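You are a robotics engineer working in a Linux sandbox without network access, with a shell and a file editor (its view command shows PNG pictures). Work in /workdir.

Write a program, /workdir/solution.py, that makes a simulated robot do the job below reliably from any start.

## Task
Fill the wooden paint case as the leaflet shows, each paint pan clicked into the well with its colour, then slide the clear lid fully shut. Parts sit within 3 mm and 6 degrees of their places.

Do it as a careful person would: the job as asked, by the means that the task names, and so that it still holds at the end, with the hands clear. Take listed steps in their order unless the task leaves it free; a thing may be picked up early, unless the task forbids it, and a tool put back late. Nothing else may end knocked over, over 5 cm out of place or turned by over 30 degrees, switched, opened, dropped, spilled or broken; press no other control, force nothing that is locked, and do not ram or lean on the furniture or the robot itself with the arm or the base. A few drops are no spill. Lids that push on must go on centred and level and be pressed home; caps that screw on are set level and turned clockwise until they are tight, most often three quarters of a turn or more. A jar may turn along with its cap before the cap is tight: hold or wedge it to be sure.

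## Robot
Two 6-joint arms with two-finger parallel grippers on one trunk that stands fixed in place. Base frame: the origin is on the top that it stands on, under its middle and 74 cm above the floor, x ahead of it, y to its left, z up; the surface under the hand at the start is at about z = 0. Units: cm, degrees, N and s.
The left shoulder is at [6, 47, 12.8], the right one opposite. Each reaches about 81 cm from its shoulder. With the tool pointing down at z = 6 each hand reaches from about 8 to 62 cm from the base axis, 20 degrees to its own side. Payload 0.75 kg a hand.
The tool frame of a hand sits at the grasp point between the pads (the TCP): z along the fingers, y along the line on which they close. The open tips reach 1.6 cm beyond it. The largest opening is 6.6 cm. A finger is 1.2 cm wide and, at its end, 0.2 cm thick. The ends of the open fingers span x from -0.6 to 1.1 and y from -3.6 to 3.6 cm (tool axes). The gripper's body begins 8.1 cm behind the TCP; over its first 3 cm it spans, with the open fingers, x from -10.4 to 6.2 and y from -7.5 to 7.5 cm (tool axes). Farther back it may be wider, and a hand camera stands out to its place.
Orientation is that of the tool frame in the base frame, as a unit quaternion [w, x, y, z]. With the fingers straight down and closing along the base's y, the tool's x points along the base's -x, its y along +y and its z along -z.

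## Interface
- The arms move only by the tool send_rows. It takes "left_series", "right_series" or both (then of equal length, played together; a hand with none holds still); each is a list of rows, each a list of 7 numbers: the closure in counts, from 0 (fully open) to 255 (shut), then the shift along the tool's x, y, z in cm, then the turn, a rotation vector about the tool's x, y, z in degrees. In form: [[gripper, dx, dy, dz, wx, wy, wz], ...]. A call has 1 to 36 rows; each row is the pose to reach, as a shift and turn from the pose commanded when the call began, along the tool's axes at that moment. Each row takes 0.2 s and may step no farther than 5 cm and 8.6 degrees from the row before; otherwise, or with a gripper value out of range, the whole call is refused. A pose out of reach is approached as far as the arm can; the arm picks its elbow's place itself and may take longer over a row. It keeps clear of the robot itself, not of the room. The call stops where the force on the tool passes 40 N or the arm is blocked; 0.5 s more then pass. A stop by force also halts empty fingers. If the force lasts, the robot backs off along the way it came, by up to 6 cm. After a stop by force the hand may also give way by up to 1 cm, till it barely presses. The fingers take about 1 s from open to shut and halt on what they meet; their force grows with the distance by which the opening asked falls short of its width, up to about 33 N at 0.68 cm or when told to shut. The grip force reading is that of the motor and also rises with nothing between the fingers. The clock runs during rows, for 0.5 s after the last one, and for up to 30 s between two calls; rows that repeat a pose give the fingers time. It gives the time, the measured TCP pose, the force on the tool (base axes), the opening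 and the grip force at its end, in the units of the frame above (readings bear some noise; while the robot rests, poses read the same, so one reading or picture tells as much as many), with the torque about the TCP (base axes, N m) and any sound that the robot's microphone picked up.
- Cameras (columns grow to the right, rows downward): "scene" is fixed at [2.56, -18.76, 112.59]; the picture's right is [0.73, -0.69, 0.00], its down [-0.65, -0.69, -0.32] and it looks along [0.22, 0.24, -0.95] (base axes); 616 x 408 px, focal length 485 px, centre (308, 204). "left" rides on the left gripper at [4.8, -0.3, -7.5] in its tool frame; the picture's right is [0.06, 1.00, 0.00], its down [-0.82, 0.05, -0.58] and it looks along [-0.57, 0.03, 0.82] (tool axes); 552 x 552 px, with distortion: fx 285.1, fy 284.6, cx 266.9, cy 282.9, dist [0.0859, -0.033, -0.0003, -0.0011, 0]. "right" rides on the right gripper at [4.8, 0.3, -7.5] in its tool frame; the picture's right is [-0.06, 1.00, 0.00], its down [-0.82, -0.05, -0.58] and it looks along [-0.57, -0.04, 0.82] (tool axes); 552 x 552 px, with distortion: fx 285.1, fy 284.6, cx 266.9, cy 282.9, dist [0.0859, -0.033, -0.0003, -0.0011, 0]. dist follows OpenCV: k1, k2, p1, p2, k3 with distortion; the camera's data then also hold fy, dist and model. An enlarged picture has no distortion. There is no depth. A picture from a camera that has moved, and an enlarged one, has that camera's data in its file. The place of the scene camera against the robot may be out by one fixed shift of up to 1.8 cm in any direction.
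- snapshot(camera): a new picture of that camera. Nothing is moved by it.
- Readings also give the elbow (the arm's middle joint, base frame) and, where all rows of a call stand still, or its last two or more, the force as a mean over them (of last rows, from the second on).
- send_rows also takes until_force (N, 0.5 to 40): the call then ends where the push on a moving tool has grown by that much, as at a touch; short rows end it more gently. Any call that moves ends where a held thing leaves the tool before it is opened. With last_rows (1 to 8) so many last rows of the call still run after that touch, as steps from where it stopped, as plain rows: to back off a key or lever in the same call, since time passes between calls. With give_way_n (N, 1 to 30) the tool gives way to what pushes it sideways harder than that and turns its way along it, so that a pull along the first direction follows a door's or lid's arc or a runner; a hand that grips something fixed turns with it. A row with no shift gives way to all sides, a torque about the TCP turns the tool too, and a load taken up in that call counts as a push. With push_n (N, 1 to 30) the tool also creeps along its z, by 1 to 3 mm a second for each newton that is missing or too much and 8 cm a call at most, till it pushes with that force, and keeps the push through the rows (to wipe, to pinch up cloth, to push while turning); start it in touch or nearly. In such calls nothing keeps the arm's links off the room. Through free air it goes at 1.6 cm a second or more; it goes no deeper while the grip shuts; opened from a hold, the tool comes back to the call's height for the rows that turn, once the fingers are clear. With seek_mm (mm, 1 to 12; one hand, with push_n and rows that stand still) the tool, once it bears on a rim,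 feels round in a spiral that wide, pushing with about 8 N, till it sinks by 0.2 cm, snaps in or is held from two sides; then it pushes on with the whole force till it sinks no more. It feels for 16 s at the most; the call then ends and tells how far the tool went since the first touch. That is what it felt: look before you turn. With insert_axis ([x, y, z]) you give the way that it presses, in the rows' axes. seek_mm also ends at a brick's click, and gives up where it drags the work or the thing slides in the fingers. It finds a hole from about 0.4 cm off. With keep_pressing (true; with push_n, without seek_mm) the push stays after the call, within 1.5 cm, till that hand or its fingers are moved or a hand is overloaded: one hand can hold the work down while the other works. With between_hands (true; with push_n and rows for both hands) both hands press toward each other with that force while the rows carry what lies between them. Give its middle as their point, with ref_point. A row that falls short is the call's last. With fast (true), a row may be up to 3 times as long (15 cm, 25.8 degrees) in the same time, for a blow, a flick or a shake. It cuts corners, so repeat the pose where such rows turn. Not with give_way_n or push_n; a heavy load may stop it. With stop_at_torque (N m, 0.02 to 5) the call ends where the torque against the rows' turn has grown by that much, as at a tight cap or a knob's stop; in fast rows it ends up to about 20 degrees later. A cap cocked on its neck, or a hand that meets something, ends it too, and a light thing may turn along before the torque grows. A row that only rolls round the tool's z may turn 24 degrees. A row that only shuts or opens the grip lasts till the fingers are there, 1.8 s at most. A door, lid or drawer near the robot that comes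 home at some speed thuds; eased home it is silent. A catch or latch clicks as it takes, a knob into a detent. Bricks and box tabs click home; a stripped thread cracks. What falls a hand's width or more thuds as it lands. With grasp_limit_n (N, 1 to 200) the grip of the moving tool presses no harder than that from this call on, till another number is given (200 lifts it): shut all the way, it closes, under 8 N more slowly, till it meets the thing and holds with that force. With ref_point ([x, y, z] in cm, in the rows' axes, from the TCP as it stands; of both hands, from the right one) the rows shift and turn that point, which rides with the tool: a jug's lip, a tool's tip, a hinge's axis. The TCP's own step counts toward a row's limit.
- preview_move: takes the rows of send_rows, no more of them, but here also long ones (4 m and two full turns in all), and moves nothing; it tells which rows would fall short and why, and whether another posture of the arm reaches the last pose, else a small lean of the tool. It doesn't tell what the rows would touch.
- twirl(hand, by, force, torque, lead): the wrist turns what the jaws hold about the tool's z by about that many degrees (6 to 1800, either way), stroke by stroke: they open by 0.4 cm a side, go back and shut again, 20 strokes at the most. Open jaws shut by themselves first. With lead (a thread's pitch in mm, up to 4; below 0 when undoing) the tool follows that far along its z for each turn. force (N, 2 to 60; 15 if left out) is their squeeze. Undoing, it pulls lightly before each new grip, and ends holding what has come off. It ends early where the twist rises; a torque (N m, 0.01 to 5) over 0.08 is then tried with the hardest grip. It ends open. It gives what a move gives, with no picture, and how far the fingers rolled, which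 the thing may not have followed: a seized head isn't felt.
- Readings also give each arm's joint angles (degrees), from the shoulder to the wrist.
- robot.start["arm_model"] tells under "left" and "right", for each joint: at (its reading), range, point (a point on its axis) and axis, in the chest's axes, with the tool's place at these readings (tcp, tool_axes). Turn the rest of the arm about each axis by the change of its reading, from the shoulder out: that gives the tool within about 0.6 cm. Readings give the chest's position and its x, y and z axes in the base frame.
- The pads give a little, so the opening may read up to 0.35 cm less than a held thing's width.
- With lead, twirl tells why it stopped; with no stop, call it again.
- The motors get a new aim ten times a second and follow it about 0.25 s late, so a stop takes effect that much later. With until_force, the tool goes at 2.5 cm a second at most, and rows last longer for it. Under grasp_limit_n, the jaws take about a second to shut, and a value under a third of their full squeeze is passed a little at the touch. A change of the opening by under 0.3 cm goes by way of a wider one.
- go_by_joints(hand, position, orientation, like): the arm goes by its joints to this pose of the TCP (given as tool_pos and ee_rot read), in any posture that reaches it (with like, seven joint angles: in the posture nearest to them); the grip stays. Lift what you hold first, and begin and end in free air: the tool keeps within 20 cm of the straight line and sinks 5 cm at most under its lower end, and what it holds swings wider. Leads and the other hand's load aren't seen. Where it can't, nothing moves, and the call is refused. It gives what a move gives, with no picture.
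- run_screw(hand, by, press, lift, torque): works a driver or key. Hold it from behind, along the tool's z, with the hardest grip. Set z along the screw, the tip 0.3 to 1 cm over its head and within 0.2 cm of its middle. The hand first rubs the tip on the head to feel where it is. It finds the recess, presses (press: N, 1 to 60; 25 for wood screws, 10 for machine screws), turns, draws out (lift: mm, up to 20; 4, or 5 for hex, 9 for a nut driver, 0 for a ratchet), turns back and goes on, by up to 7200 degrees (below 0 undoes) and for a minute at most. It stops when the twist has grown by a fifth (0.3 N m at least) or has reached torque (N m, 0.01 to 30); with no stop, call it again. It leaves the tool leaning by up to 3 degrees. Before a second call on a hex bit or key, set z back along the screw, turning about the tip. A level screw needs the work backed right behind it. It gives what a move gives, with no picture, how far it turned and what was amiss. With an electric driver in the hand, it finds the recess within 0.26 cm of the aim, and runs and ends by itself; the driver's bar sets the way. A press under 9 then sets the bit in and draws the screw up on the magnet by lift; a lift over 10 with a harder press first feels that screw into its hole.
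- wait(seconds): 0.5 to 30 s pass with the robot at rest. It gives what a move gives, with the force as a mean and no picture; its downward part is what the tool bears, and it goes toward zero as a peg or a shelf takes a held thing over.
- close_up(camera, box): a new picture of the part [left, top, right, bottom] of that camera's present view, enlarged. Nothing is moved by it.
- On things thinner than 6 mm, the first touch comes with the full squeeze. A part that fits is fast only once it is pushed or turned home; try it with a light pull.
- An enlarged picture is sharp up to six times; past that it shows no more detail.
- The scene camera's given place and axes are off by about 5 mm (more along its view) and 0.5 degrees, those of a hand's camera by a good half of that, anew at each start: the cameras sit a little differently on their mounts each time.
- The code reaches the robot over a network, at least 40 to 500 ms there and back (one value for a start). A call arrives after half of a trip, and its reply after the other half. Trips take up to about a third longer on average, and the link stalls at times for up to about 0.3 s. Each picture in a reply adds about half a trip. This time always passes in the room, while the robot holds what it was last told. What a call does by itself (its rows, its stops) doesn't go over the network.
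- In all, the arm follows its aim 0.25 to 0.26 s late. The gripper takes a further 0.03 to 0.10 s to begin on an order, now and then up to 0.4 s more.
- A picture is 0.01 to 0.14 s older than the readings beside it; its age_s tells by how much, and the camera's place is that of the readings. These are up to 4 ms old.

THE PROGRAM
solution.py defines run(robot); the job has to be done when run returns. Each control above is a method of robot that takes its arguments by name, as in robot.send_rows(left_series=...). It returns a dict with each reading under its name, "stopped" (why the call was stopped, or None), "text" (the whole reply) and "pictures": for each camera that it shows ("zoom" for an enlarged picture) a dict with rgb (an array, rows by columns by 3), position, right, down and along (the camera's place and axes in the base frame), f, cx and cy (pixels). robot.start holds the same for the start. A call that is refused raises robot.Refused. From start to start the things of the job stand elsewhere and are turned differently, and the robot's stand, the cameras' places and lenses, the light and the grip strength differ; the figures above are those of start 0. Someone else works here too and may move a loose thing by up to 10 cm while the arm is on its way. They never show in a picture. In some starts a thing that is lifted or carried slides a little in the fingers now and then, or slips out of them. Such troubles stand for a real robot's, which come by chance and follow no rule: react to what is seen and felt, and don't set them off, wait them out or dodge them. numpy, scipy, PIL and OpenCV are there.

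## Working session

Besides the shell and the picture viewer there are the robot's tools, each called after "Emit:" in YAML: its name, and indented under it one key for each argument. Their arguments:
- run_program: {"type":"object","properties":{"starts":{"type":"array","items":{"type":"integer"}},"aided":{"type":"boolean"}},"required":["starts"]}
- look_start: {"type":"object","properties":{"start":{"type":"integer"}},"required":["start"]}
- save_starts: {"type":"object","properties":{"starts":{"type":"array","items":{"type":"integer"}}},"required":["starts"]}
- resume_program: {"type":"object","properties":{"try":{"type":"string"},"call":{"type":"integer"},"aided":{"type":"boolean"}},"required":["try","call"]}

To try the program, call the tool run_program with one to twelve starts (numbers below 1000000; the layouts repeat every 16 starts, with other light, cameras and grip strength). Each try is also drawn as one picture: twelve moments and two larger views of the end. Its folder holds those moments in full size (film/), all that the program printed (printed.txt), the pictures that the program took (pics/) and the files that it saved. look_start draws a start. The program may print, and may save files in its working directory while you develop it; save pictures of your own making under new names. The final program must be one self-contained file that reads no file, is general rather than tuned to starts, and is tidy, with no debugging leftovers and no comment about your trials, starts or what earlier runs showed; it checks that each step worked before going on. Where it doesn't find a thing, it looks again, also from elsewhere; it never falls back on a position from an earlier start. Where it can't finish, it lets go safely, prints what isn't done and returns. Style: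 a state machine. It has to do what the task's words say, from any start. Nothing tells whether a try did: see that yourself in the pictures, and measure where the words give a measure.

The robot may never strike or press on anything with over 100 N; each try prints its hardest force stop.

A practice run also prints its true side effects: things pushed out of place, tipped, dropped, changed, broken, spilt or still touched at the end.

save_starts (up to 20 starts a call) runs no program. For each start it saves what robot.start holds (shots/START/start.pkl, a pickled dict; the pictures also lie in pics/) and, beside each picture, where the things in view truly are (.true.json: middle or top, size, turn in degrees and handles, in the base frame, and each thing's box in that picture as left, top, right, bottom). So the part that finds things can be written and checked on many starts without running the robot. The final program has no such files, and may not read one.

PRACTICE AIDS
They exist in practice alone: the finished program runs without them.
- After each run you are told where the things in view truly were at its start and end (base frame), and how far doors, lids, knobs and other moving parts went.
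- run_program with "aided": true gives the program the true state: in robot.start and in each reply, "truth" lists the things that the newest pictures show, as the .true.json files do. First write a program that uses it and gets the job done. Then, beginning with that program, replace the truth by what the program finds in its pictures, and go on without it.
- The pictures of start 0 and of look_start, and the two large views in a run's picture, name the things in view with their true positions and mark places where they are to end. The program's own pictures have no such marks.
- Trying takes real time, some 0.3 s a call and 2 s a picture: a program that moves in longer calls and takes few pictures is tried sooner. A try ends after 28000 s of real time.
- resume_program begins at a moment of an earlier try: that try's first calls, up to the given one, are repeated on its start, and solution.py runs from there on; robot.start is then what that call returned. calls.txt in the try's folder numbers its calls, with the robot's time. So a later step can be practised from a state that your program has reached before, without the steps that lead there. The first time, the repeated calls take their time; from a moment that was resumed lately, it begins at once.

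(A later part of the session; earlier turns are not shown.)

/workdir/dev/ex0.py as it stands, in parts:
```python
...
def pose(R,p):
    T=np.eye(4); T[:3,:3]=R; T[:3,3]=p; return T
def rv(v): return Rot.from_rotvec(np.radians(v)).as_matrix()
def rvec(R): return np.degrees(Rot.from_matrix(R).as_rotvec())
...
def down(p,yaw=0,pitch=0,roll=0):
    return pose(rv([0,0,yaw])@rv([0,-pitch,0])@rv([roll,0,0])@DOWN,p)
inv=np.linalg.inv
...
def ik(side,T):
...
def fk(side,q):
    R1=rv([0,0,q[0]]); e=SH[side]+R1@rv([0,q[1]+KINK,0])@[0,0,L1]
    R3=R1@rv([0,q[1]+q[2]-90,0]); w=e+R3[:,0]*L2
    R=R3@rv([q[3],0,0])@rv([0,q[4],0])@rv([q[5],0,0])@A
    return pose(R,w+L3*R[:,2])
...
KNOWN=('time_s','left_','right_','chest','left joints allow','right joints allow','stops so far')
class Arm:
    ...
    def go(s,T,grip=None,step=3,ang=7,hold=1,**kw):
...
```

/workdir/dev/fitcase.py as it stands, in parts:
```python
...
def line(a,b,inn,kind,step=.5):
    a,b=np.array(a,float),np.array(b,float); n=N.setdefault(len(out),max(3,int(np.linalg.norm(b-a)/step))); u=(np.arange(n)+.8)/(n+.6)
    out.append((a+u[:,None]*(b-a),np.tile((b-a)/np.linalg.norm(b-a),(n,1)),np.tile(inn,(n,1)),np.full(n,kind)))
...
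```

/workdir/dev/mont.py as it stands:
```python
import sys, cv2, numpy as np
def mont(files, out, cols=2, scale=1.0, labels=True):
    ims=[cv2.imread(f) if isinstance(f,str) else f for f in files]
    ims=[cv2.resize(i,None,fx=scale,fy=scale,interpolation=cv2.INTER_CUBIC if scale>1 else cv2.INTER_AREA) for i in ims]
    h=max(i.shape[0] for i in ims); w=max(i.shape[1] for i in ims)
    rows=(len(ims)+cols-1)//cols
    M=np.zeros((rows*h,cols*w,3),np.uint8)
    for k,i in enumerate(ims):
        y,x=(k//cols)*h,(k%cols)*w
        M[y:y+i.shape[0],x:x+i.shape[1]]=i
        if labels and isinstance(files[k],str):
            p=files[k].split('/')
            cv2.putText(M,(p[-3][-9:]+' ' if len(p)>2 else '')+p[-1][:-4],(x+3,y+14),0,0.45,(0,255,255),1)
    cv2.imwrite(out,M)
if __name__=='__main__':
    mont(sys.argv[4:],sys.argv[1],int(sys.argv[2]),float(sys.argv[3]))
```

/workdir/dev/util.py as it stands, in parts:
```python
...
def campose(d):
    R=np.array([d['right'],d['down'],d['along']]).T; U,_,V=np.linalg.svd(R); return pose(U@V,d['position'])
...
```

View /workdir/tmp/a.png

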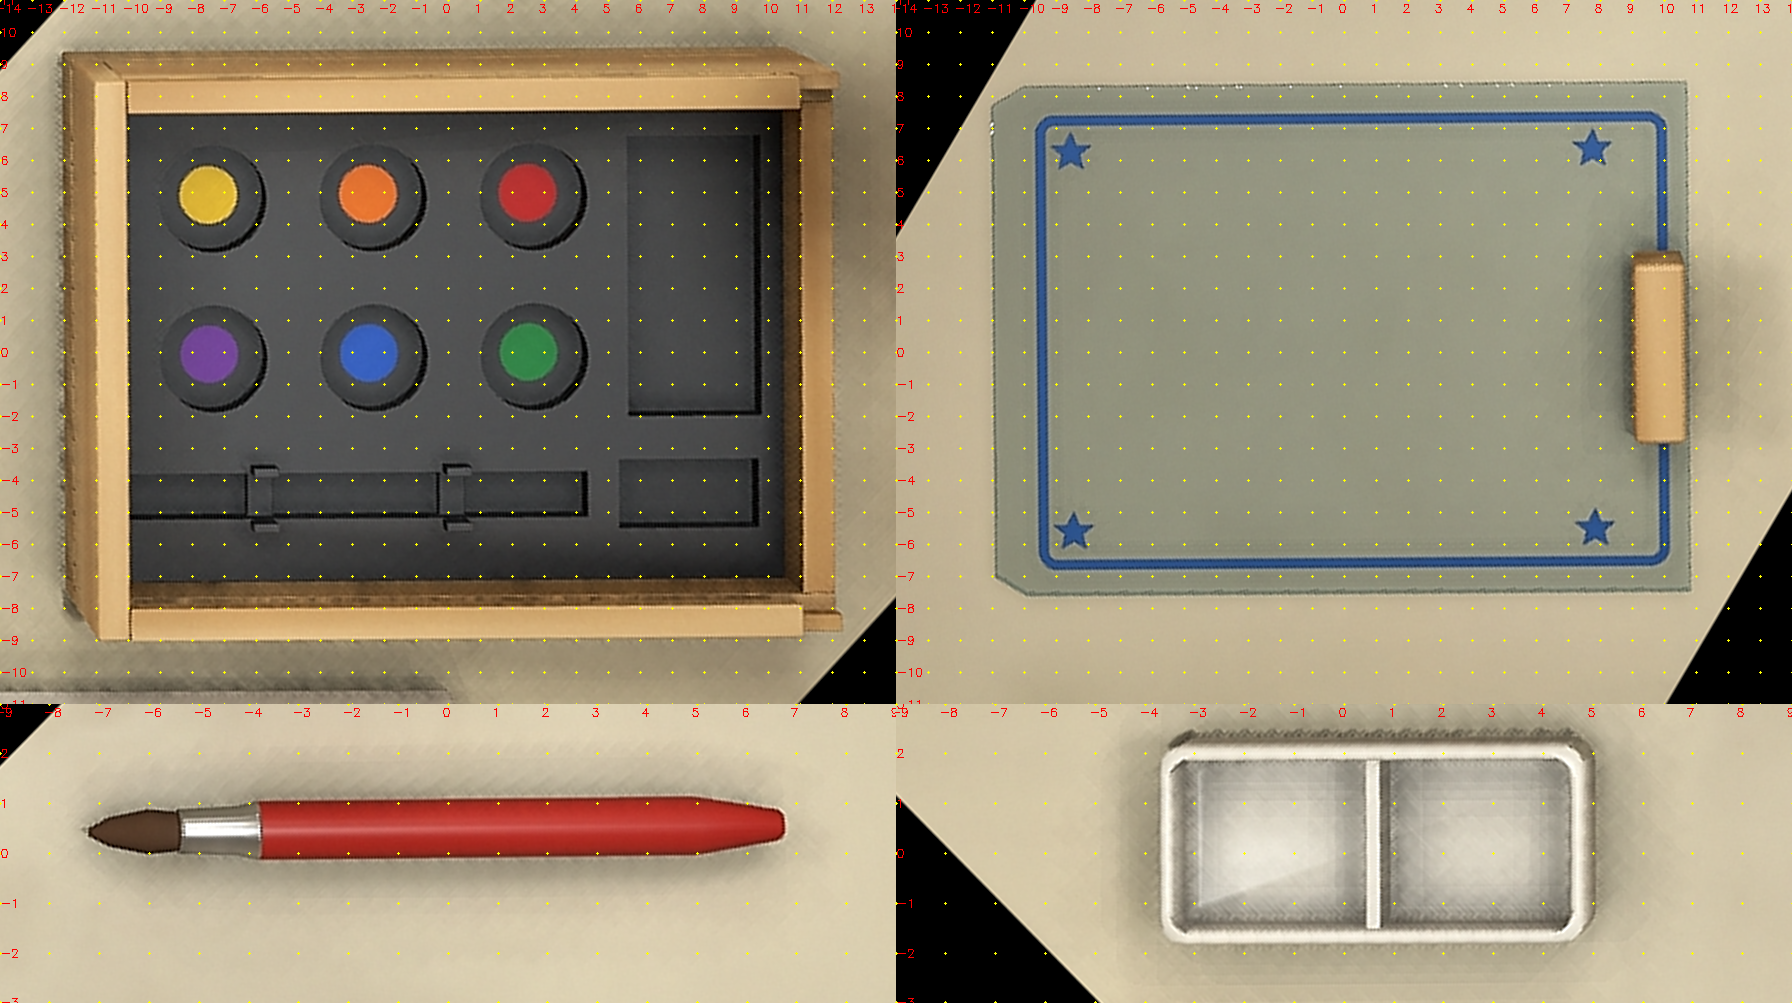

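```bash
cd /workdir
cat >> dev/fitcase.py <<'E'
    pickle.dump([(b['name'],campose(b),Two@inv(b['T'])) for b in bases],open('tmp/cal7.pkl','wb'))
E
python3 dev/fitcase.py >/dev/null; cat > dev/fitarm.py <<'E'
exec(open('dev/ex0.py').read())
from scipy.optimize import least_squares
D=pickle.load(open('tmp/cal7.pkl','rb'))
for sd,side in (('right',-1),('left',1)):
    Rc=np.array([[.06*side,1,0],[-.82,.05*side,-.58],[-.57,.035*side,.82]]).T; U,_,V=np.linalg.svd(Rc); X=pose(U@V,[4.8,-.3*side,-7.5])
    S=[(ik(sd,Cr@inv(X)),Ct@inv(X)) for n,Cr,Ct in D if sd in n]
    def res(x,show=False):
        r=[]
        for q,Tt in S:
            T=fk(sd,q+x[:6])@pose(rv(x[6:9]),x[9:12]); T=pose(rv([0,0,x[15]]),x[12:15])@T
            e=np.r_[(T[:3,3]-Tt[:3,3])/.05,rvec(T[:3,:3]@Tt[:3,:3].T)/.2]; r.append(e)
            if show: print(q.round(0),(e[:3]*.05).round(2),(e[3:]*.2).round(2))
        return np.r_[np.concatenate(r),x[:6]/4,x[6:9]/.5,x[9:12]/.3,x[12:15]/.5,x[15]/.3]
    x=least_squares(res,np.zeros(16)).x; print(sd,x.round(2)); res(x,True)
E
python3 dev/fitarm.py; ls tmp
```

```text
right [ 1.17  0.44  0.04 -3.29 -3.04 -2.13 -0.    0.14 -0.03 -0.04  0.11 -0.16 -0.76  0.39  0.12 -0.2 ]
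[ 69.  30.  63.  -0.  87. -21.] [ 0.   -0.   -0.01] [ 0.01 -0.1  -0.03]
[ 62.  11. 106.   5.  55. -31.] [-0.01 -0.01  0.01] [-0.01  0.    0.  ]
[ 68.  -1. 130.  25.  26. -42.] [0.02 0.01 0.02] [-0.14 -0.09 -0.09]
[ 47.  10. 114.  34.  38. -67.] [ 0.    0.01 -0.05] [-0.08  0.17 -0.01]
[71. 19. 93. -1. 68. 71.] [0.01 0.02 0.01] [ 0.05 -0.06  0.14]
[77. 42. 54. -1. 84. 77.] [-0.   -0.02  0.04] [ 0.08 -0.04  0.06]
[ 75.  39.  61.  -0.  81. -15.] [-0.01 -0.    0.02] [-0.02  0.03 -0.  ]
[  72.   36.   63.   -0.   82. -108.] [-0.01 -0.01 -0.  ] [ 0.09  0.09 -0.01]
[  67.   26.   83.   -0.   72. -113.] [ 0.01  0.01 -0.02] [ 0.03  0.09 -0.03]
left [-0.65  0.07 -0.07  1.38 -0.61  1.52  0.19  0.1   0.02  0.18  0.2  -0.   -0.13 -0.02 -0.07  0.03]
[-65.  16.  89.   0.  75.  24.] [-0.01 -0.01  0.01] [-0.04  0.01 -0.01]
[-68.  30.  76.  -3.  65.  23.] [-0.01 -0.    0.01] [ 0.11  0.02 -0.01]
[-66.  21.  84.   0.  76. -66.] [-0.    0.    0.01] [ 0.02 -0.11  0.01]
[-66.  20.  84.   0.  76. 113.] [ 0.01 -0.   -0.03] [-0.01  0.09  0.  ]
[ -66.   20.   84.    1.   77. -156.] [0.   0.01 0.01] [-0.1   0.02 -0.01]
[-60.   0.  88.   0.  92.  30.] [ 0. -0. -0.] [ 0.01 -0.01  0.01]
a.png
b.png
cal7.pkl
v_004_right.png
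v_007_right.png
v_015_right.png
v_018_right.png
v_023_right.png
v_027_right.png
v_030_right.png
v_034_right.png
v_037_right.png
```

```bash
cd /workdir
cat dev/ex0.py > solution.py; cat >> solution.py <<'E'
def run(robot):
    L=Arm(robot,'left'); R=Arm(robot,'right'); R.quiet=L.quiet=True
    log=[]
    L.go(down([25,35,25],-30))
    R.go(down([25,-25,20],0,0))
    T=down([18,-20,12],0,-25); R.go(T)
    for g in (0,60,120,200,255):
        R.go(T,grip=g,hold=6); print(g,R.r['right_width'],R.r['right_grip_force']); robot.snapshot(camera='right')
    R.go(T,grip=0,hold=6)
    # the left camera looks at the right fingers
    L.go(down([24,14,9],-90,45))
    for yaw in (90,0,180):
        R.go(down([24,-4,8],yaw,0),grip=128); robot.close_up(camera='left',box=[150,150,400,400])
    L.go(down([25,35,25],-30))
    rng=np.random.default_rng(0)
    for base in (down([30,-2,10],55,0),down([42,2,8],55,25),down([22,-28,8],0,0)):
        R.go(base); q0=ik('right',base)
        for k in range(24):
            q=q0+rng.normal(size=6)*[.8,.8,.8,1.5,1.5,1.5]*(1 if k<14 else .4)
            R.go(fk('right',q),hold=0 if k%2 else 2); log.append((q,ik('right',R.T()),R.r['right_joint angles'],R.r['right_ft_force']))
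    pickle.dump(log,open('log.pkl','wb'))
E
```

```text
(no output)
```

Emit:
run_program:
  starts: [12]

```text
start 12: the program ran to its end; ended at 148 s after 98 calls; force stops 0; side effects: none; picture: runs/006_start12/film.png
truly, at the start (base frame, cm): wooden paint case middle [34.0, 4.0, 2.2], turned -90.0 degrees; mixing palette middle [4.8, -14.8, 0.8], turned 141.0 degrees; paint brush middle [23.0, -6.0, 0.6], turned -91.0 degrees; eraser middle [17.3, -7.3, 0.8], turned 34.0 degrees; clear sliding lid middle [40.8, -25.5, 1.1], turned -87.0 degrees; yellow paint pan middle [31.4, 32.7, 0.8], turned -44.0 degrees; orange paint pan middle [13.2, 9.2, 0.8], turned -142.0 degrees; red paint pan middle [30.8, 25.8, 0.8], turned -38.0 degrees; purple paint pan middle [17.6, 3.5, 0.8], turned 100.0 degrees; blue paint pan middle [46.6, 4.2, 0.8], turned -146.0 degrees; green paint pan middle [22.4, 21.3, 0.8], turned 124.0 degrees; leaflet middle [61.2, 5.2, 13.3], turned -91.0 degrees
truly, at the end (base frame, cm): wooden paint case middle [34.0, 4.0, 2.2], turned -90.0 degrees; mixing palette middle [4.8, -14.8, 0.8], turned 141.0 degrees; paint brush middle [23.0, -6.0, 0.6], turned -91.0 degrees; eraser middle [17.3, -7.3, 0.8], turned 34.0 degrees; clear sliding lid middle [40.8, -25.5, 1.1], turned -87.0 degrees; yellow paint pan middle [31.4, 32.7, 0.8], turned -44.0 degrees; orange paint pan middle [13.2, 9.2, 0.8], turned -142.0 degrees; red paint pan middle [30.8, 25.8, 0.8], turned -38.0 degrees; purple paint pan middle [17.6, 3.5, 0.8], turned 100.0 degrees; blue paint pan middle [46.6, 4.2, 0.8], turned -146.0 degrees; green paint pan middle [22.4, 21.3, 0.8], turned 124.0 degrees; taped stock carton middle [63.5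, -45.0, 6.5], turned -88.0 degrees
0 6.6 0.1
60 4.98 0.0
120 3.5 0.1
200 1.37 0.1
255 0.0 22.1
```

```bash
cd /workdir; D=$(ls -d runs/* | tail -1); python3 dev/mont.py tmp/a.png 4 0.85 $(ls $D/pics/0*.png | tail -8); python3 - <<E
import pickle,numpy as np,cv2
L=pickle.load(open('$D/log.pkl','rb'))
qc=np.array([l[0] for l in L]); qm=np.array([l[1] for l in L])
im=np.full((600,1500,3),255,np.uint8)
for j in range(6):
    ox,oy=(j%3)*500+250,(j//3)*300+150
    cv2.line(im,(ox-240,oy),(ox+240,oy),(0,0,0)); cv2.line(im,(ox,oy-140),(ox,oy+140),(0,0,0))
    for t in (-1,-.5,.5,1): cv2.line(im,(ox-240,int(oy-t*130)),(ox+240,int(oy-t*130)),(220,220,220))
    for k in range(1,len(L)):
        if k%24==0: continue
        cv2.circle(im,(int(ox+np.clip((qm[k,j]-qm[k-1,j])*80,-240,240)),int(oy-(qc[k,j]-qm[k,j])*130)),3,[(255,0,0),(0,150,0),(0,0,255)][k//24],-1 if k%2 else 1)
cv2.imwrite('tmp/b.png',im)
E
```

```text
(no output)
```

View /workdir/tmp/a.png

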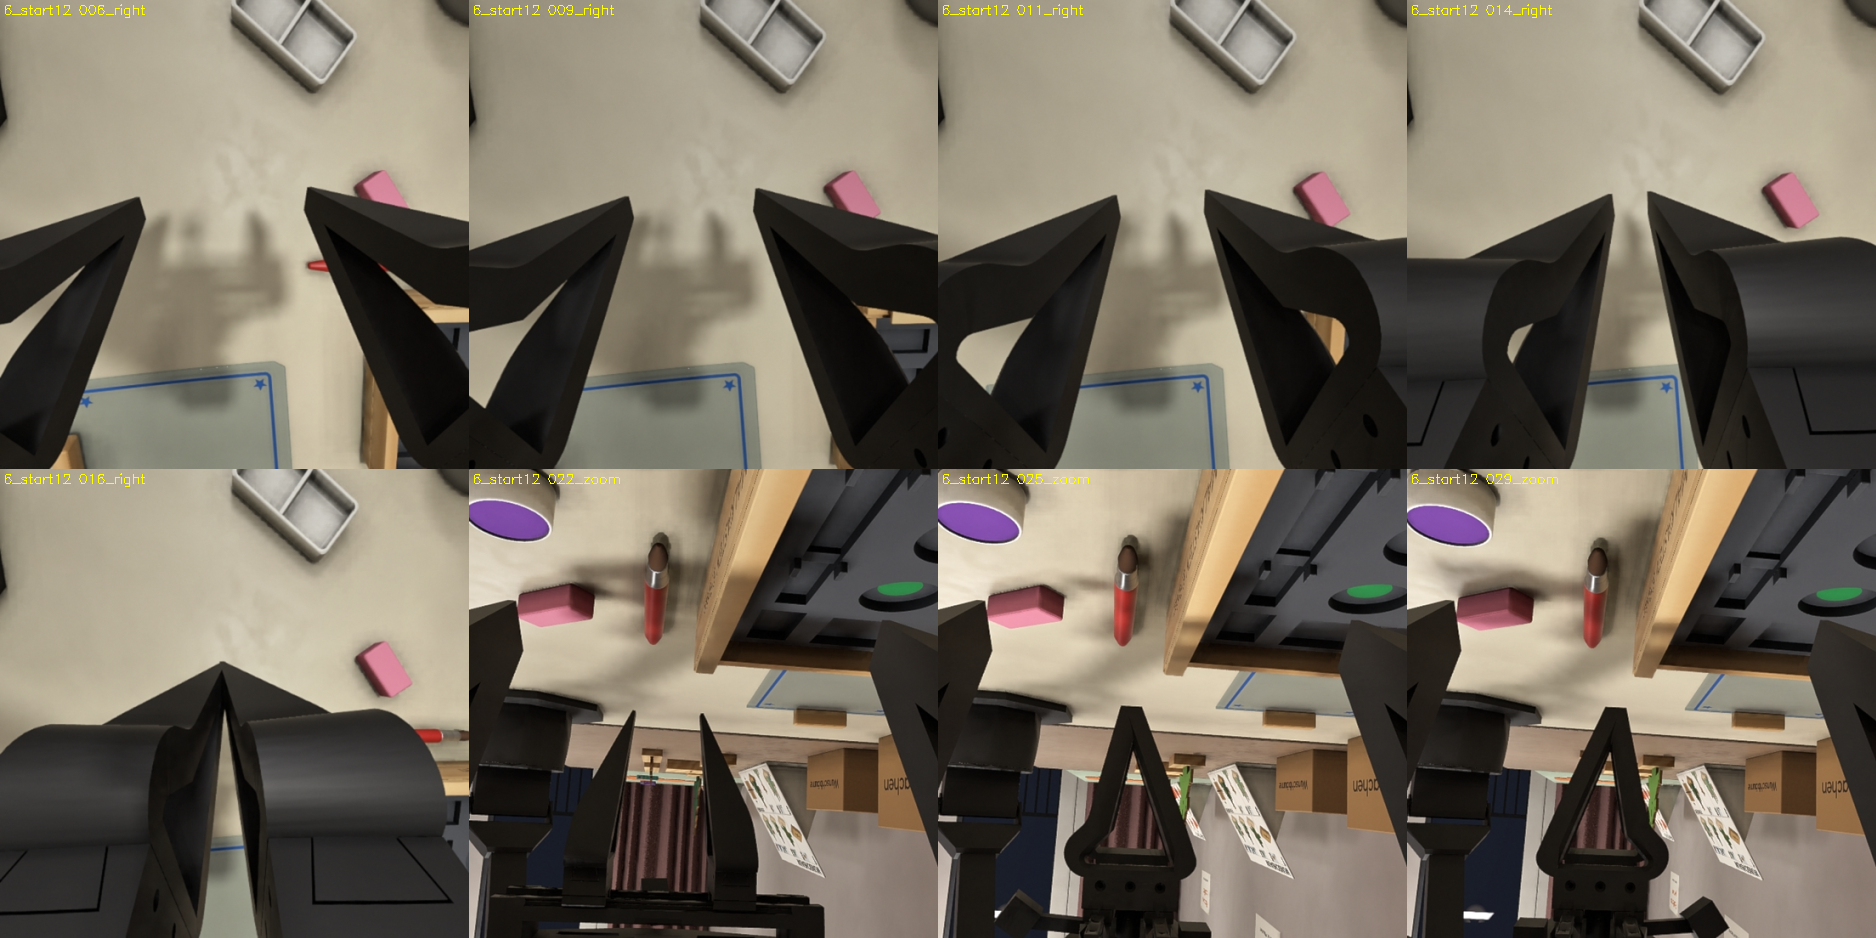

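View /workdir/tmp/b.png

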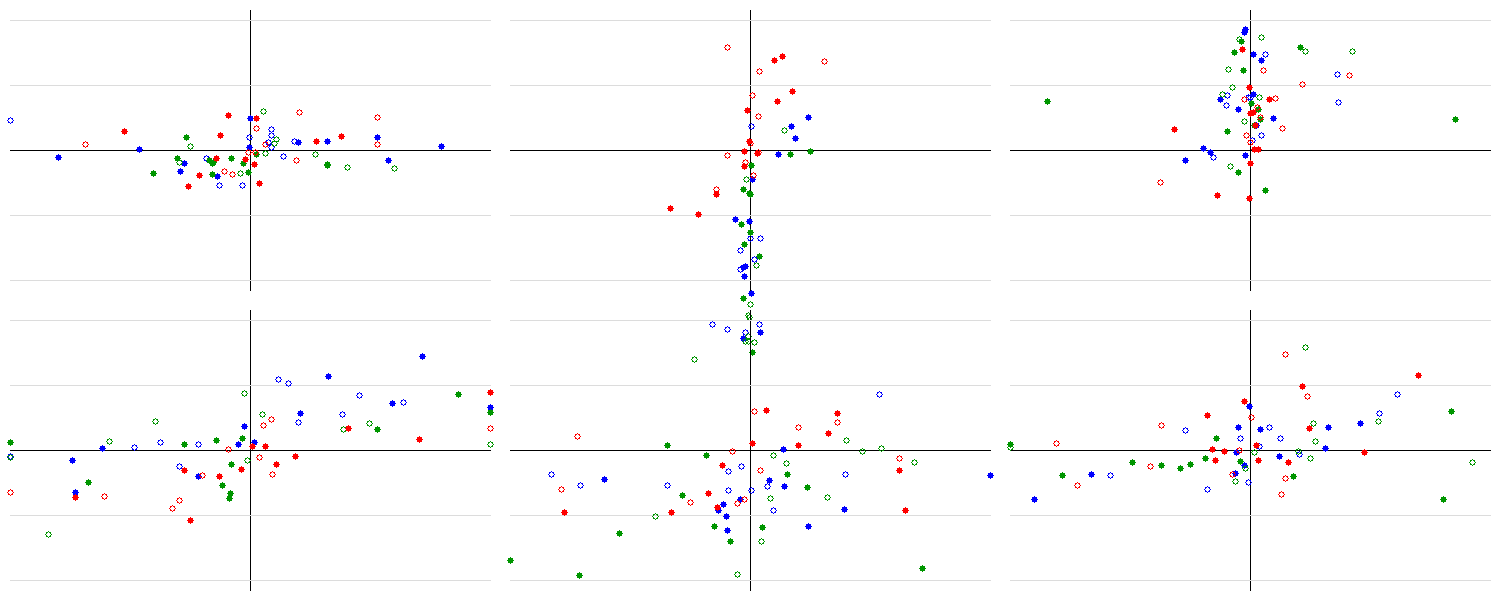

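```bash
cd /workdir; cat dev/ex0.py > solution.py; cat >> solution.py <<'E'
def run(robot):
    L=Arm(robot,'left'); R=Arm(robot,'right'); R.quiet=L.quiet=True
    log=[]
    L.go(down([25,35,25],-30))
    for base in (down([30,-2,10],55,0),down([42,2,8],55,25),down([25,-25,8],0,0)):
        R.go(base); q0=ik('right',base)
        qq=Rot.from_matrix(base[:3,:3]).as_quat()
        r=robot.go_by_joints(hand='right',position=base[:3,3].tolist(),orientation=[float(qq[3]),*map(float,qq[:3])])
        print([l for l in r['text'].split('\n') if not l.startswith(KNOWN)], r['time_s'], r['right_tool_pos'], R.r['right_tool_pos'])
        for s in np.r_[np.arange(0,10),np.arange(10,-10,-1),np.arange(-10,11)]:
            q=q0+s*np.array([.06,.18,.14,.15,.15,.15])
            R.go(fk('right',q),hold=0); log.append((q-q0,ik('right',R.T())-q0,R.r['right_joint angles'],R.r['right_ft_force']))
    pickle.dump(log,open('log.pkl','wb'))
E
```

```text
(no output)
```

Emit:
run_program:
  starts: [12]

```text
start 12: the program ran to its end; ended at 170 s after 160 calls; force stops 0; side effects: none; picture: runs/007_start12/film.png
truly, at the start (base frame, cm): wooden paint case middle [34.0, 4.0, 2.2], turned -90.0 degrees; mixing palette middle [4.8, -14.8, 0.8], turned 141.0 degrees; paint brush middle [23.0, -6.0, 0.6], turned -91.0 degrees; eraser middle [17.3, -7.3, 0.8], turned 34.0 degrees; clear sliding lid middle [40.8, -25.5, 1.1], turned -87.0 degrees; yellow paint pan middle [31.4, 32.7, 0.8], turned -44.0 degrees; orange paint pan middle [13.2, 9.2, 0.8], turned -142.0 degrees; red paint pan middle [30.8, 25.8, 0.8], turned -38.0 degrees; purple paint pan middle [17.6, 3.5, 0.8], turned 100.0 degrees; blue paint pan middle [46.6, 4.2, 0.8], turned -146.0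 degrees; green paint pan middle [22.4, 21.3, 0.8], turned 124.0 degrees; leaflet middle [61.2, 5.2, 13.3], turned -91.0 degrees
truly, at the end (base frame, cm): wooden paint case middle [31.7, 2.3, 2.2], turned -106.0 degrees; mixing palette middle [4.8, -14.8, 0.8], turned 141.0 degrees; paint brush middle [19.6, -5.6, 0.6], turned -96.0 degrees; eraser middle [16.6, -7.3, 0.8], turned 38.0 degrees; clear sliding lid middle [40.8, -25.5, 1.1], turned -87.0 degrees; yellow paint pan middle [31.4, 32.7, 0.8], turned -44.0 degrees; orange paint pan middle [13.2, 9.2, 0.8], turned -142.0 degrees; red paint pan middle [30.8, 25.8, 0.8], turned -38.0 degrees; purple paint pan middle [17.6, 3.5, 0.8], turned 100.0 degrees; blue paint pan middle [46.6, 4.2, 0.8], turned -146.0 degrees; green paint pan middle [22.4, 21.3, 0.8], turned 124.0 degrees; taped stock carton middle [63.5, -45.0, 6.5], turned -88.0 degrees
[] 5.9 [29.89, -2.26, 9.52] [29.9, -2.3, 10.11]
[] 61.4 [41.83, 1.55, 6.97] [41.83, 1.53, 6.96]
[] 118.0 [24.84, -25.09, 7.36] [24.86, -25.05, 7.35]
```

```bash
cd /workdir; D=$(ls -d runs/* | tail -1); python3 - <<E
import pickle,numpy as np,cv2
L=pickle.load(open('$D/log.pkl','rb'))
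qc=np.array([l[0] for l in L]); qm=np.array([l[1] for l in L]); n=len(L)//3
im=np.full((700,1500,3),255,np.uint8)
for j in range(6):
    ox,oy=(j%3)*500+250,(j//3)*350+175; s=110 if j else 300
    for t in np.arange(-2,2.1,.5):
        if abs(t*s)<170: cv2.line(im,(ox-240,int(oy-t*s)),(ox+240,int(oy-t*s)),(220,220,220) if t else (0,0,0))
        if abs(t*s)<240: cv2.line(im,(int(ox+t*s),oy-170),(int(ox+t*s),oy+170),(220,220,220) if t else (0,0,0))
    for b in range(3):
        P=np.stack([ox+qc[b*n:b*n+n,j]*s,oy-qm[b*n:b*n+n,j]*s],1).astype(np.int32); c=[(255,0,0),(0,150,0),(0,0,255)][b]
        cv2.polylines(im,[P],False,c); [cv2.circle(im,tuple(p.tolist()),2,c,-1) for p in P]
cv2.imwrite('tmp/b.png',im)
E
```

```text
(no output)
```

View /workdir/tmp/b.png

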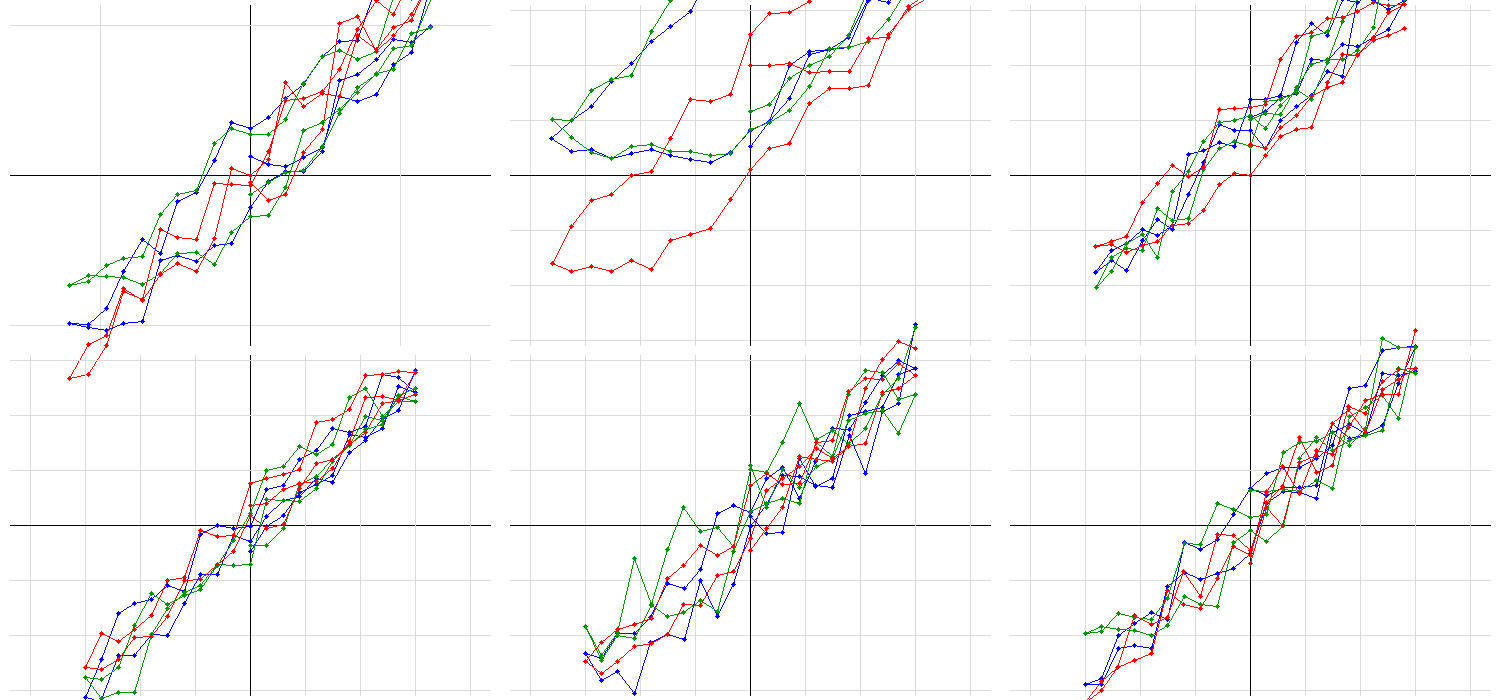

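```bash
cd /workdir; D=$(ls -d runs/* | tail -1); ls $D/film; python3 dev/mont.py tmp/a.png 3 0.8 $(ls $D/film/*.png | sed -n '1p;4p;5p;6p;8p;9p'); python3 - <<E
import pickle,numpy as np
np.set_printoptions(suppress=True,linewidth=200,precision=2)
L=pickle.load(open('$D/log.pkl','rb'))
for l in L[51:72]: print(l[0][:3],l[1],l[2],l[3])
E
```

```text
00_0s.png
01_16s.png
02_26s.png
03_42s.png
04_57s.png
05_68s.png
06_83s.png
07_93s.png
08_111s.png
09_131s.png
10_146s.png
11_170s.png
[0. 0. 0.] [-0.07  0.58  0.5  -0.19  0.54  0.31] [53.4, 38.5, 0.0, 65.5, 0.6, 52.7, -1.6] [-6.5, -10.2, 0.1]
[0.06 0.18 0.14] [-0.02  0.64  0.56 -0.19  0.16  0.3 ] [53.5, 38.6, 0.0, 65.5, 0.6, 52.4, -1.6] [-3.9, -6.3, 1.4]
[0.12 0.36 0.28] [ 0.01  0.87  0.55 -0.03  0.51  0.32] [53.5, 38.8, 0.0, 65.5, 0.7, 52.7, -1.5] [-7.6, -9.2, 0.0]
[0.18 0.54 0.42] [0.02 1.   0.8  0.37 0.34 0.3 ] [53.5, 38.8, 0.0, 65.9, 1.2, 52.4, -1.5] [2.0, 3.1, 4.7]
[0.24 0.72 0.56] [0.1  1.08 1.01 0.44 0.53 0.4 ] [53.6, 39.0, 0.0, 66.0, 1.3, 52.7, -1.5] [2.0, 2.0, 3.3]
[0.3 0.9 0.7] [0.21 1.27 1.05 0.6  0.6  0.33] [53.7, 39.2, 0.0, 66.1, 1.3, 52.7, -1.5] [-2.0, -2.6, 1.7]
[0.36 1.08 0.84] [0.29 1.71 1.05 0.72 0.95 0.99] [53.7, 39.6, 0.0, 66.1, 1.6, 53.0, -1.0] [-6.2, -7.0, 1.3]
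[0.42 1.26 0.98] [0.33 1.82 1.14 0.98 1.01 1.07] [53.8, 39.7, 0.0, 66.2, 1.7, 53.1, -0.9] [-2.7, -3.8, 1.9]
[0.48 1.44 1.12] [0.42 1.84 1.34 0.95 1.04 1.17] [53.9, 39.7, 0.0, 66.4, 1.8, 53.2, -0.9] [1.0, 1.5, 3.9]
[0.54 1.62 1.26] [0.43 1.8  2.15 1.17 0.83 0.96] [53.9, 39.7, 0.0, 67.1, 1.9, 53.0, -0.9] [-1.8, -2.4, 1.8]
[0.6 1.8 1.4] [0.59 1.99 2.08 1.12 1.18 1.62] [54.1, 39.9, 0.0, 67.1, 2.0, 53.3, -0.3] [-5.0, -7.8, 2.5]
[0.54 1.62 1.26] [0.59 1.96 2.15 1.12 1.14 1.62] [54.1, 39.9, 0.0, 67.1, 2.0, 53.4, -0.4] [-4.6, -5.2, 2.0]
[0.48 1.44 1.12] [0.6  2.06 1.85 0.99 1.39 1.69] [54.1, 39.9, 0.0, 66.9, 1.9, 53.5, -0.4] [-8.1, -11.4, 1.1]
[0.42 1.26 0.98] [0.41 2.05 1.71 1.24 1.41 0.87] [53.9, 39.9, 0.0, 66.8, 2.1, 53.5, -1.2] [-7.0, -10.0, -1.6]
[0.36 1.08 0.84] [0.38 2.   1.78 1.16 1.19 0.72] [53.9, 39.9, 0.0, 66.7, 1.9, 53.3, -1.2] [-4.5, -6.2, -0.7]
[0.3 0.9 0.7] [0.41 2.03 1.31 0.74 0.62 0.84] [53.9, 39.9, 0.0, 66.4, 1.6, 52.7, -1.2] [6.9, 8.2, 0.6]
[0.24 0.72 0.56] [0.39 2.02 1.26 0.64 0.75 0.76] [53.9, 39.9, 0.0, 66.3, 1.5, 52.9, -1.2] [0.6, 1.0, -1.7]
[0.18 0.54 0.42] [0.31 2.02 0.75 0.71 1.1  0.75] [53.8, 39.9, 0.0, 65.8, 1.5, 53.2, -1.2] [-4.6, -5.9, -3.9]
[0.12 0.36 0.28] [0.18 2.01 0.69 0.53 0.75 0.65] [53.7, 39.9, 0.0, 65.8, 1.3, 52.8, -1.2] [-0.3, -1.1, -3.1]
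[0.06 0.18 0.14] [0.13 2.   0.67 0.49 0.47 0.1 ] [53.6, 39.9, 0.0, 65.7, 1.2, 52.6, -1.8] [1.1, 1.9, -4.3]
[0. 0. 0.] [0.13 1.89 0.26 0.1  0.51 0.07] [53.6, 39.9, 0.0, 65.2, 0.9, 52.7, -1.8] [-1.1, -1.2, -4.6]
```

View /workdir/tmp/a.png

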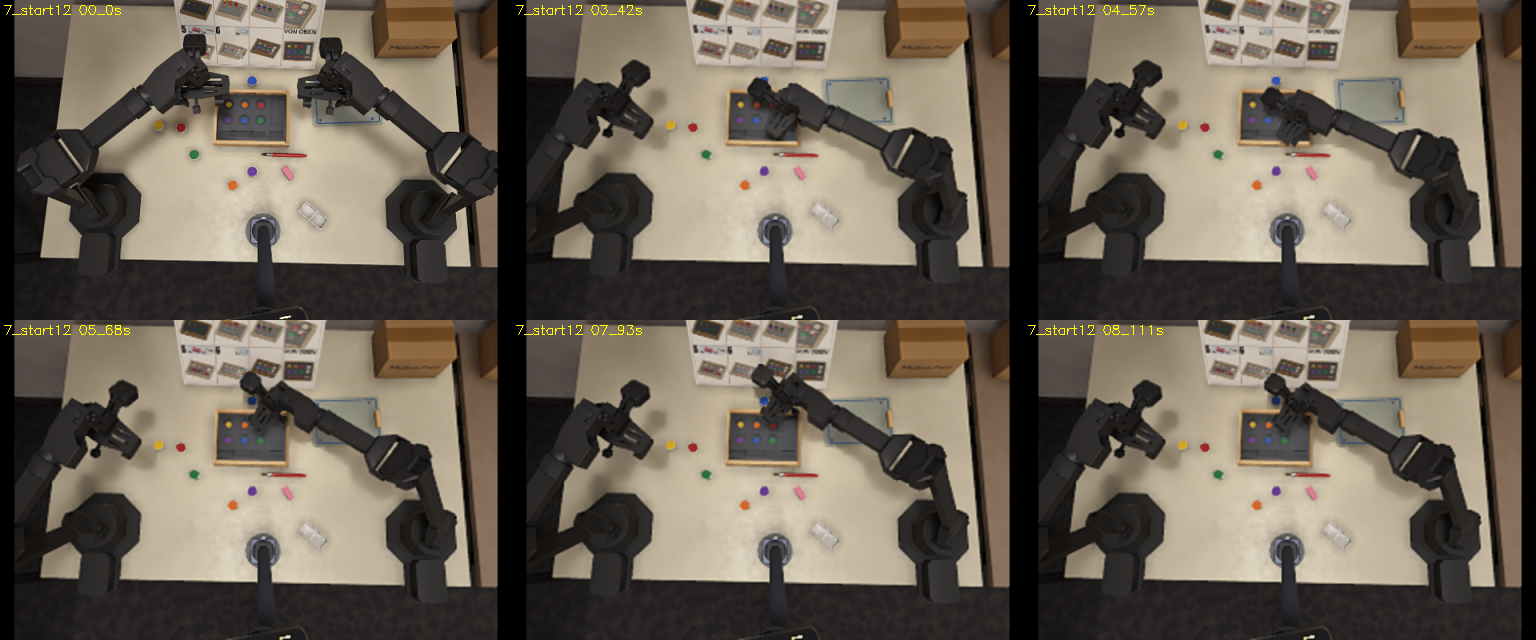

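```bash
cd /workdir
python3 - <<'E'
import sys; sys.path.insert(0,'dev')
from util import *
import collections
S=collections.defaultdict(list); tabs=[]
for s in range(16):
  for c in ('left','right'):
    d=pickle.load(open(f'shots/{s}/start.pkl','rb'))['pictures'][c]; im=d['rgb'].astype(np.float32)
    px=im[:220].reshape(-1,3); l=px.mean(1); px=px[l>np.percentile(l,40)]; tab=np.median(px/px[:,1:2],0); tabs.append(np.r_[tab,np.median(px[:,1])])
    wb=im/tab*np.array([1.07,1,.82]); hsv=cv2.cvtColor((wb/255).astype(np.float32),cv2.COLOR_RGB2HSV)
    for t in json.load(open(f'shots/{s}/pics/000_{c}.true.json'))['things']:
        if 'box' not in t: continue
        x0,y0,x1,y1=t['box']; n=t['name']
        if min(x0,y0)<2 or max(x1,y1)>550: continue
        h=hsv[y0:y1,x0:x1].reshape(-1,3); h=h[h[:,2]>.2]
        if len(h)<150: continue
        if 'pan' in n or 'eraser' in n or 'brush' in n:
            h=h[h[:,1]>np.percentile(h[:,1],75 if 'brush' not in n else 93)]
            if np.median(h[:,1])>.35: S[n].append(np.r_[np.median((h[:,0]+30)%360-30),np.median(h[:,1:],0)].round(2))
        if 'palette' in n: S[n].append(np.r_[0,np.percentile(h[:,1],20),np.percentile(h[:,2],90)].round(2))
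        if 'case' in n or 'carton' in n:
            h=h[(h[:,0]<45)&(h[:,0]>20)&(h[:,1]>.33)]
            if len(h)>50:S[n].append(np.r_[np.percentile(h[:,0],50),np.percentile(h[:,1],[10,90])])
tabs=np.array(tabs); print(tabs.min(0),tabs.max(0),np.median(tabs,0))
for n,v in S.items(): v=np.array(v); print(n,len(v),np.percentile(v,[0,25,50,75,100],axis=0).T.round(2).tolist())
d=pickle.load(open('shots/5/start.pkl','rb'))
for s in range(16):
    d=pickle.load(open(f'shots/{s}/start.pkl','rb'))
    o=[]
    for c in ('left','right'):
        p=d['pictures'][c]; q=d[c+'_ee_rot']; X=inv(pose(Rot.from_quat([*q[1:],q[0]]).as_matrix(),d[c+'_tool_pos']))@campose(p); o+=[X[:3,3].round(2),X[:3,2].round(2),p['f'],p['cx'],p['rgb'].shape[0]]
    if s%3==0: print(*o)
E
python3 dev/mont.py tmp/a.png 4 0.7 shots/{1,3,4,8}/pics/000_left.png shots/{2,7,10,13}/pics/000_right.png
```

```text
[  0.994   1.      0.817 145.   ] [  1.138   1.      0.911 216.   ] [  1.078   1.      0.847 180.5  ]
wooden paint case 7 [[34.54, 35.15, 35.24, 35.8, 36.71], [0.34, 0.35, 0.38, 0.38, 0.39], [0.54, 0.58, 0.59, 0.61, 0.62]]
yellow paint pan 7 [[42.63, 43.11, 43.27, 44.52, 46.25], [0.81, 0.82, 0.84, 0.85, 0.87], [0.48, 0.56, 0.65, 0.68, 0.81]]
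red paint pan 14 [[1.26, 1.4, 1.54, 1.68, 1.98], [0.74, 0.76, 0.77, 0.79, 0.82], [0.41, 0.54, 0.6, 0.72, 0.8]]
blue paint pan 7 [[221.91, 222.05, 222.2, 222.29, 222.39], [0.65, 0.7, 0.7, 0.72, 0.72], [0.37, 0.43, 0.53, 0.58, 0.62]]
green paint pan 9 [[128.53, 130.18, 131.21, 131.94, 132.53], [0.58, 0.6, 0.6, 0.63, 0.63], [0.25, 0.3, 0.42, 0.49, 0.52]]
taped stock carton 2 [[31.69, 31.72, 31.76, 31.8, 31.83], [0.54, 0.55, 0.55, 0.56, 0.56], [0.7, 0.7, 0.71, 0.71, 0.72]]
orange paint pan 8 [[20.68, 20.86, 22.61, 23.19, 24.59], [0.8, 0.81, 0.82, 0.85, 0.87], [0.53, 0.62, 0.76, 0.87, 0.94]]
purple paint pan 9 [[275.66, 276.29, 276.58, 277.45, 278.53], [0.53, 0.54, 0.55, 0.55, 0.59], [0.3, 0.45, 0.48, 0.54, 0.6]]
paint brush 2 [[4.97, 5.01, 5.06, 5.11, 5.15], [0.82, 0.82, 0.82, 0.83, 0.83], [0.57, 0.59, 0.6, 0.62, 0.64]]
eraser 2 [[-7.04, -6.54, -6.05, -5.55, -5.06], [0.42, 0.43, 0.44, 0.46, 0.47], [0.62, 0.63, 0.65, 0.66, 0.67]]
[ 4.82 -0.32 -7.54] [-0.57  0.04  0.82] 285.1 266.9 552 [ 4.82  0.37 -7.53] [-0.57 -0.03  0.82] 285.1 266.9 552
[ 4.83 -0.31 -7.56] [-0.57  0.04  0.82] 285.1 266.9 552 [ 4.79  0.38 -7.52] [-0.57 -0.04  0.82] 285.1 266.9 552
[ 4.67 -0.32 -7.57] [-0.57  0.03  0.82] 285.1 266.9 552 [ 4.75  0.12 -7.54] [-0.57 -0.04  0.82] 285.1 266.9 552
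[ 4.67 -0.2  -7.58] [-0.57  0.03  0.82] 285.1 266.9 552 [ 4.64  0.21 -7.56] [-0.57 -0.03  0.82] 285.1 266.9 552
[ 4.84 -0.27 -7.54] [-0.57  0.04  0.82] 285.1 266.9 552 [ 4.76  0.43 -7.54] [-0.57 -0.03  0.82] 285.1 266.9 552
[ 4.77 -0.37 -7.56] [-0.57  0.04  0.82] 285.1 266.9 552 [ 4.86  0.25 -7.54] [-0.57 -0.04  0.82] 285.1 266.9 552
```

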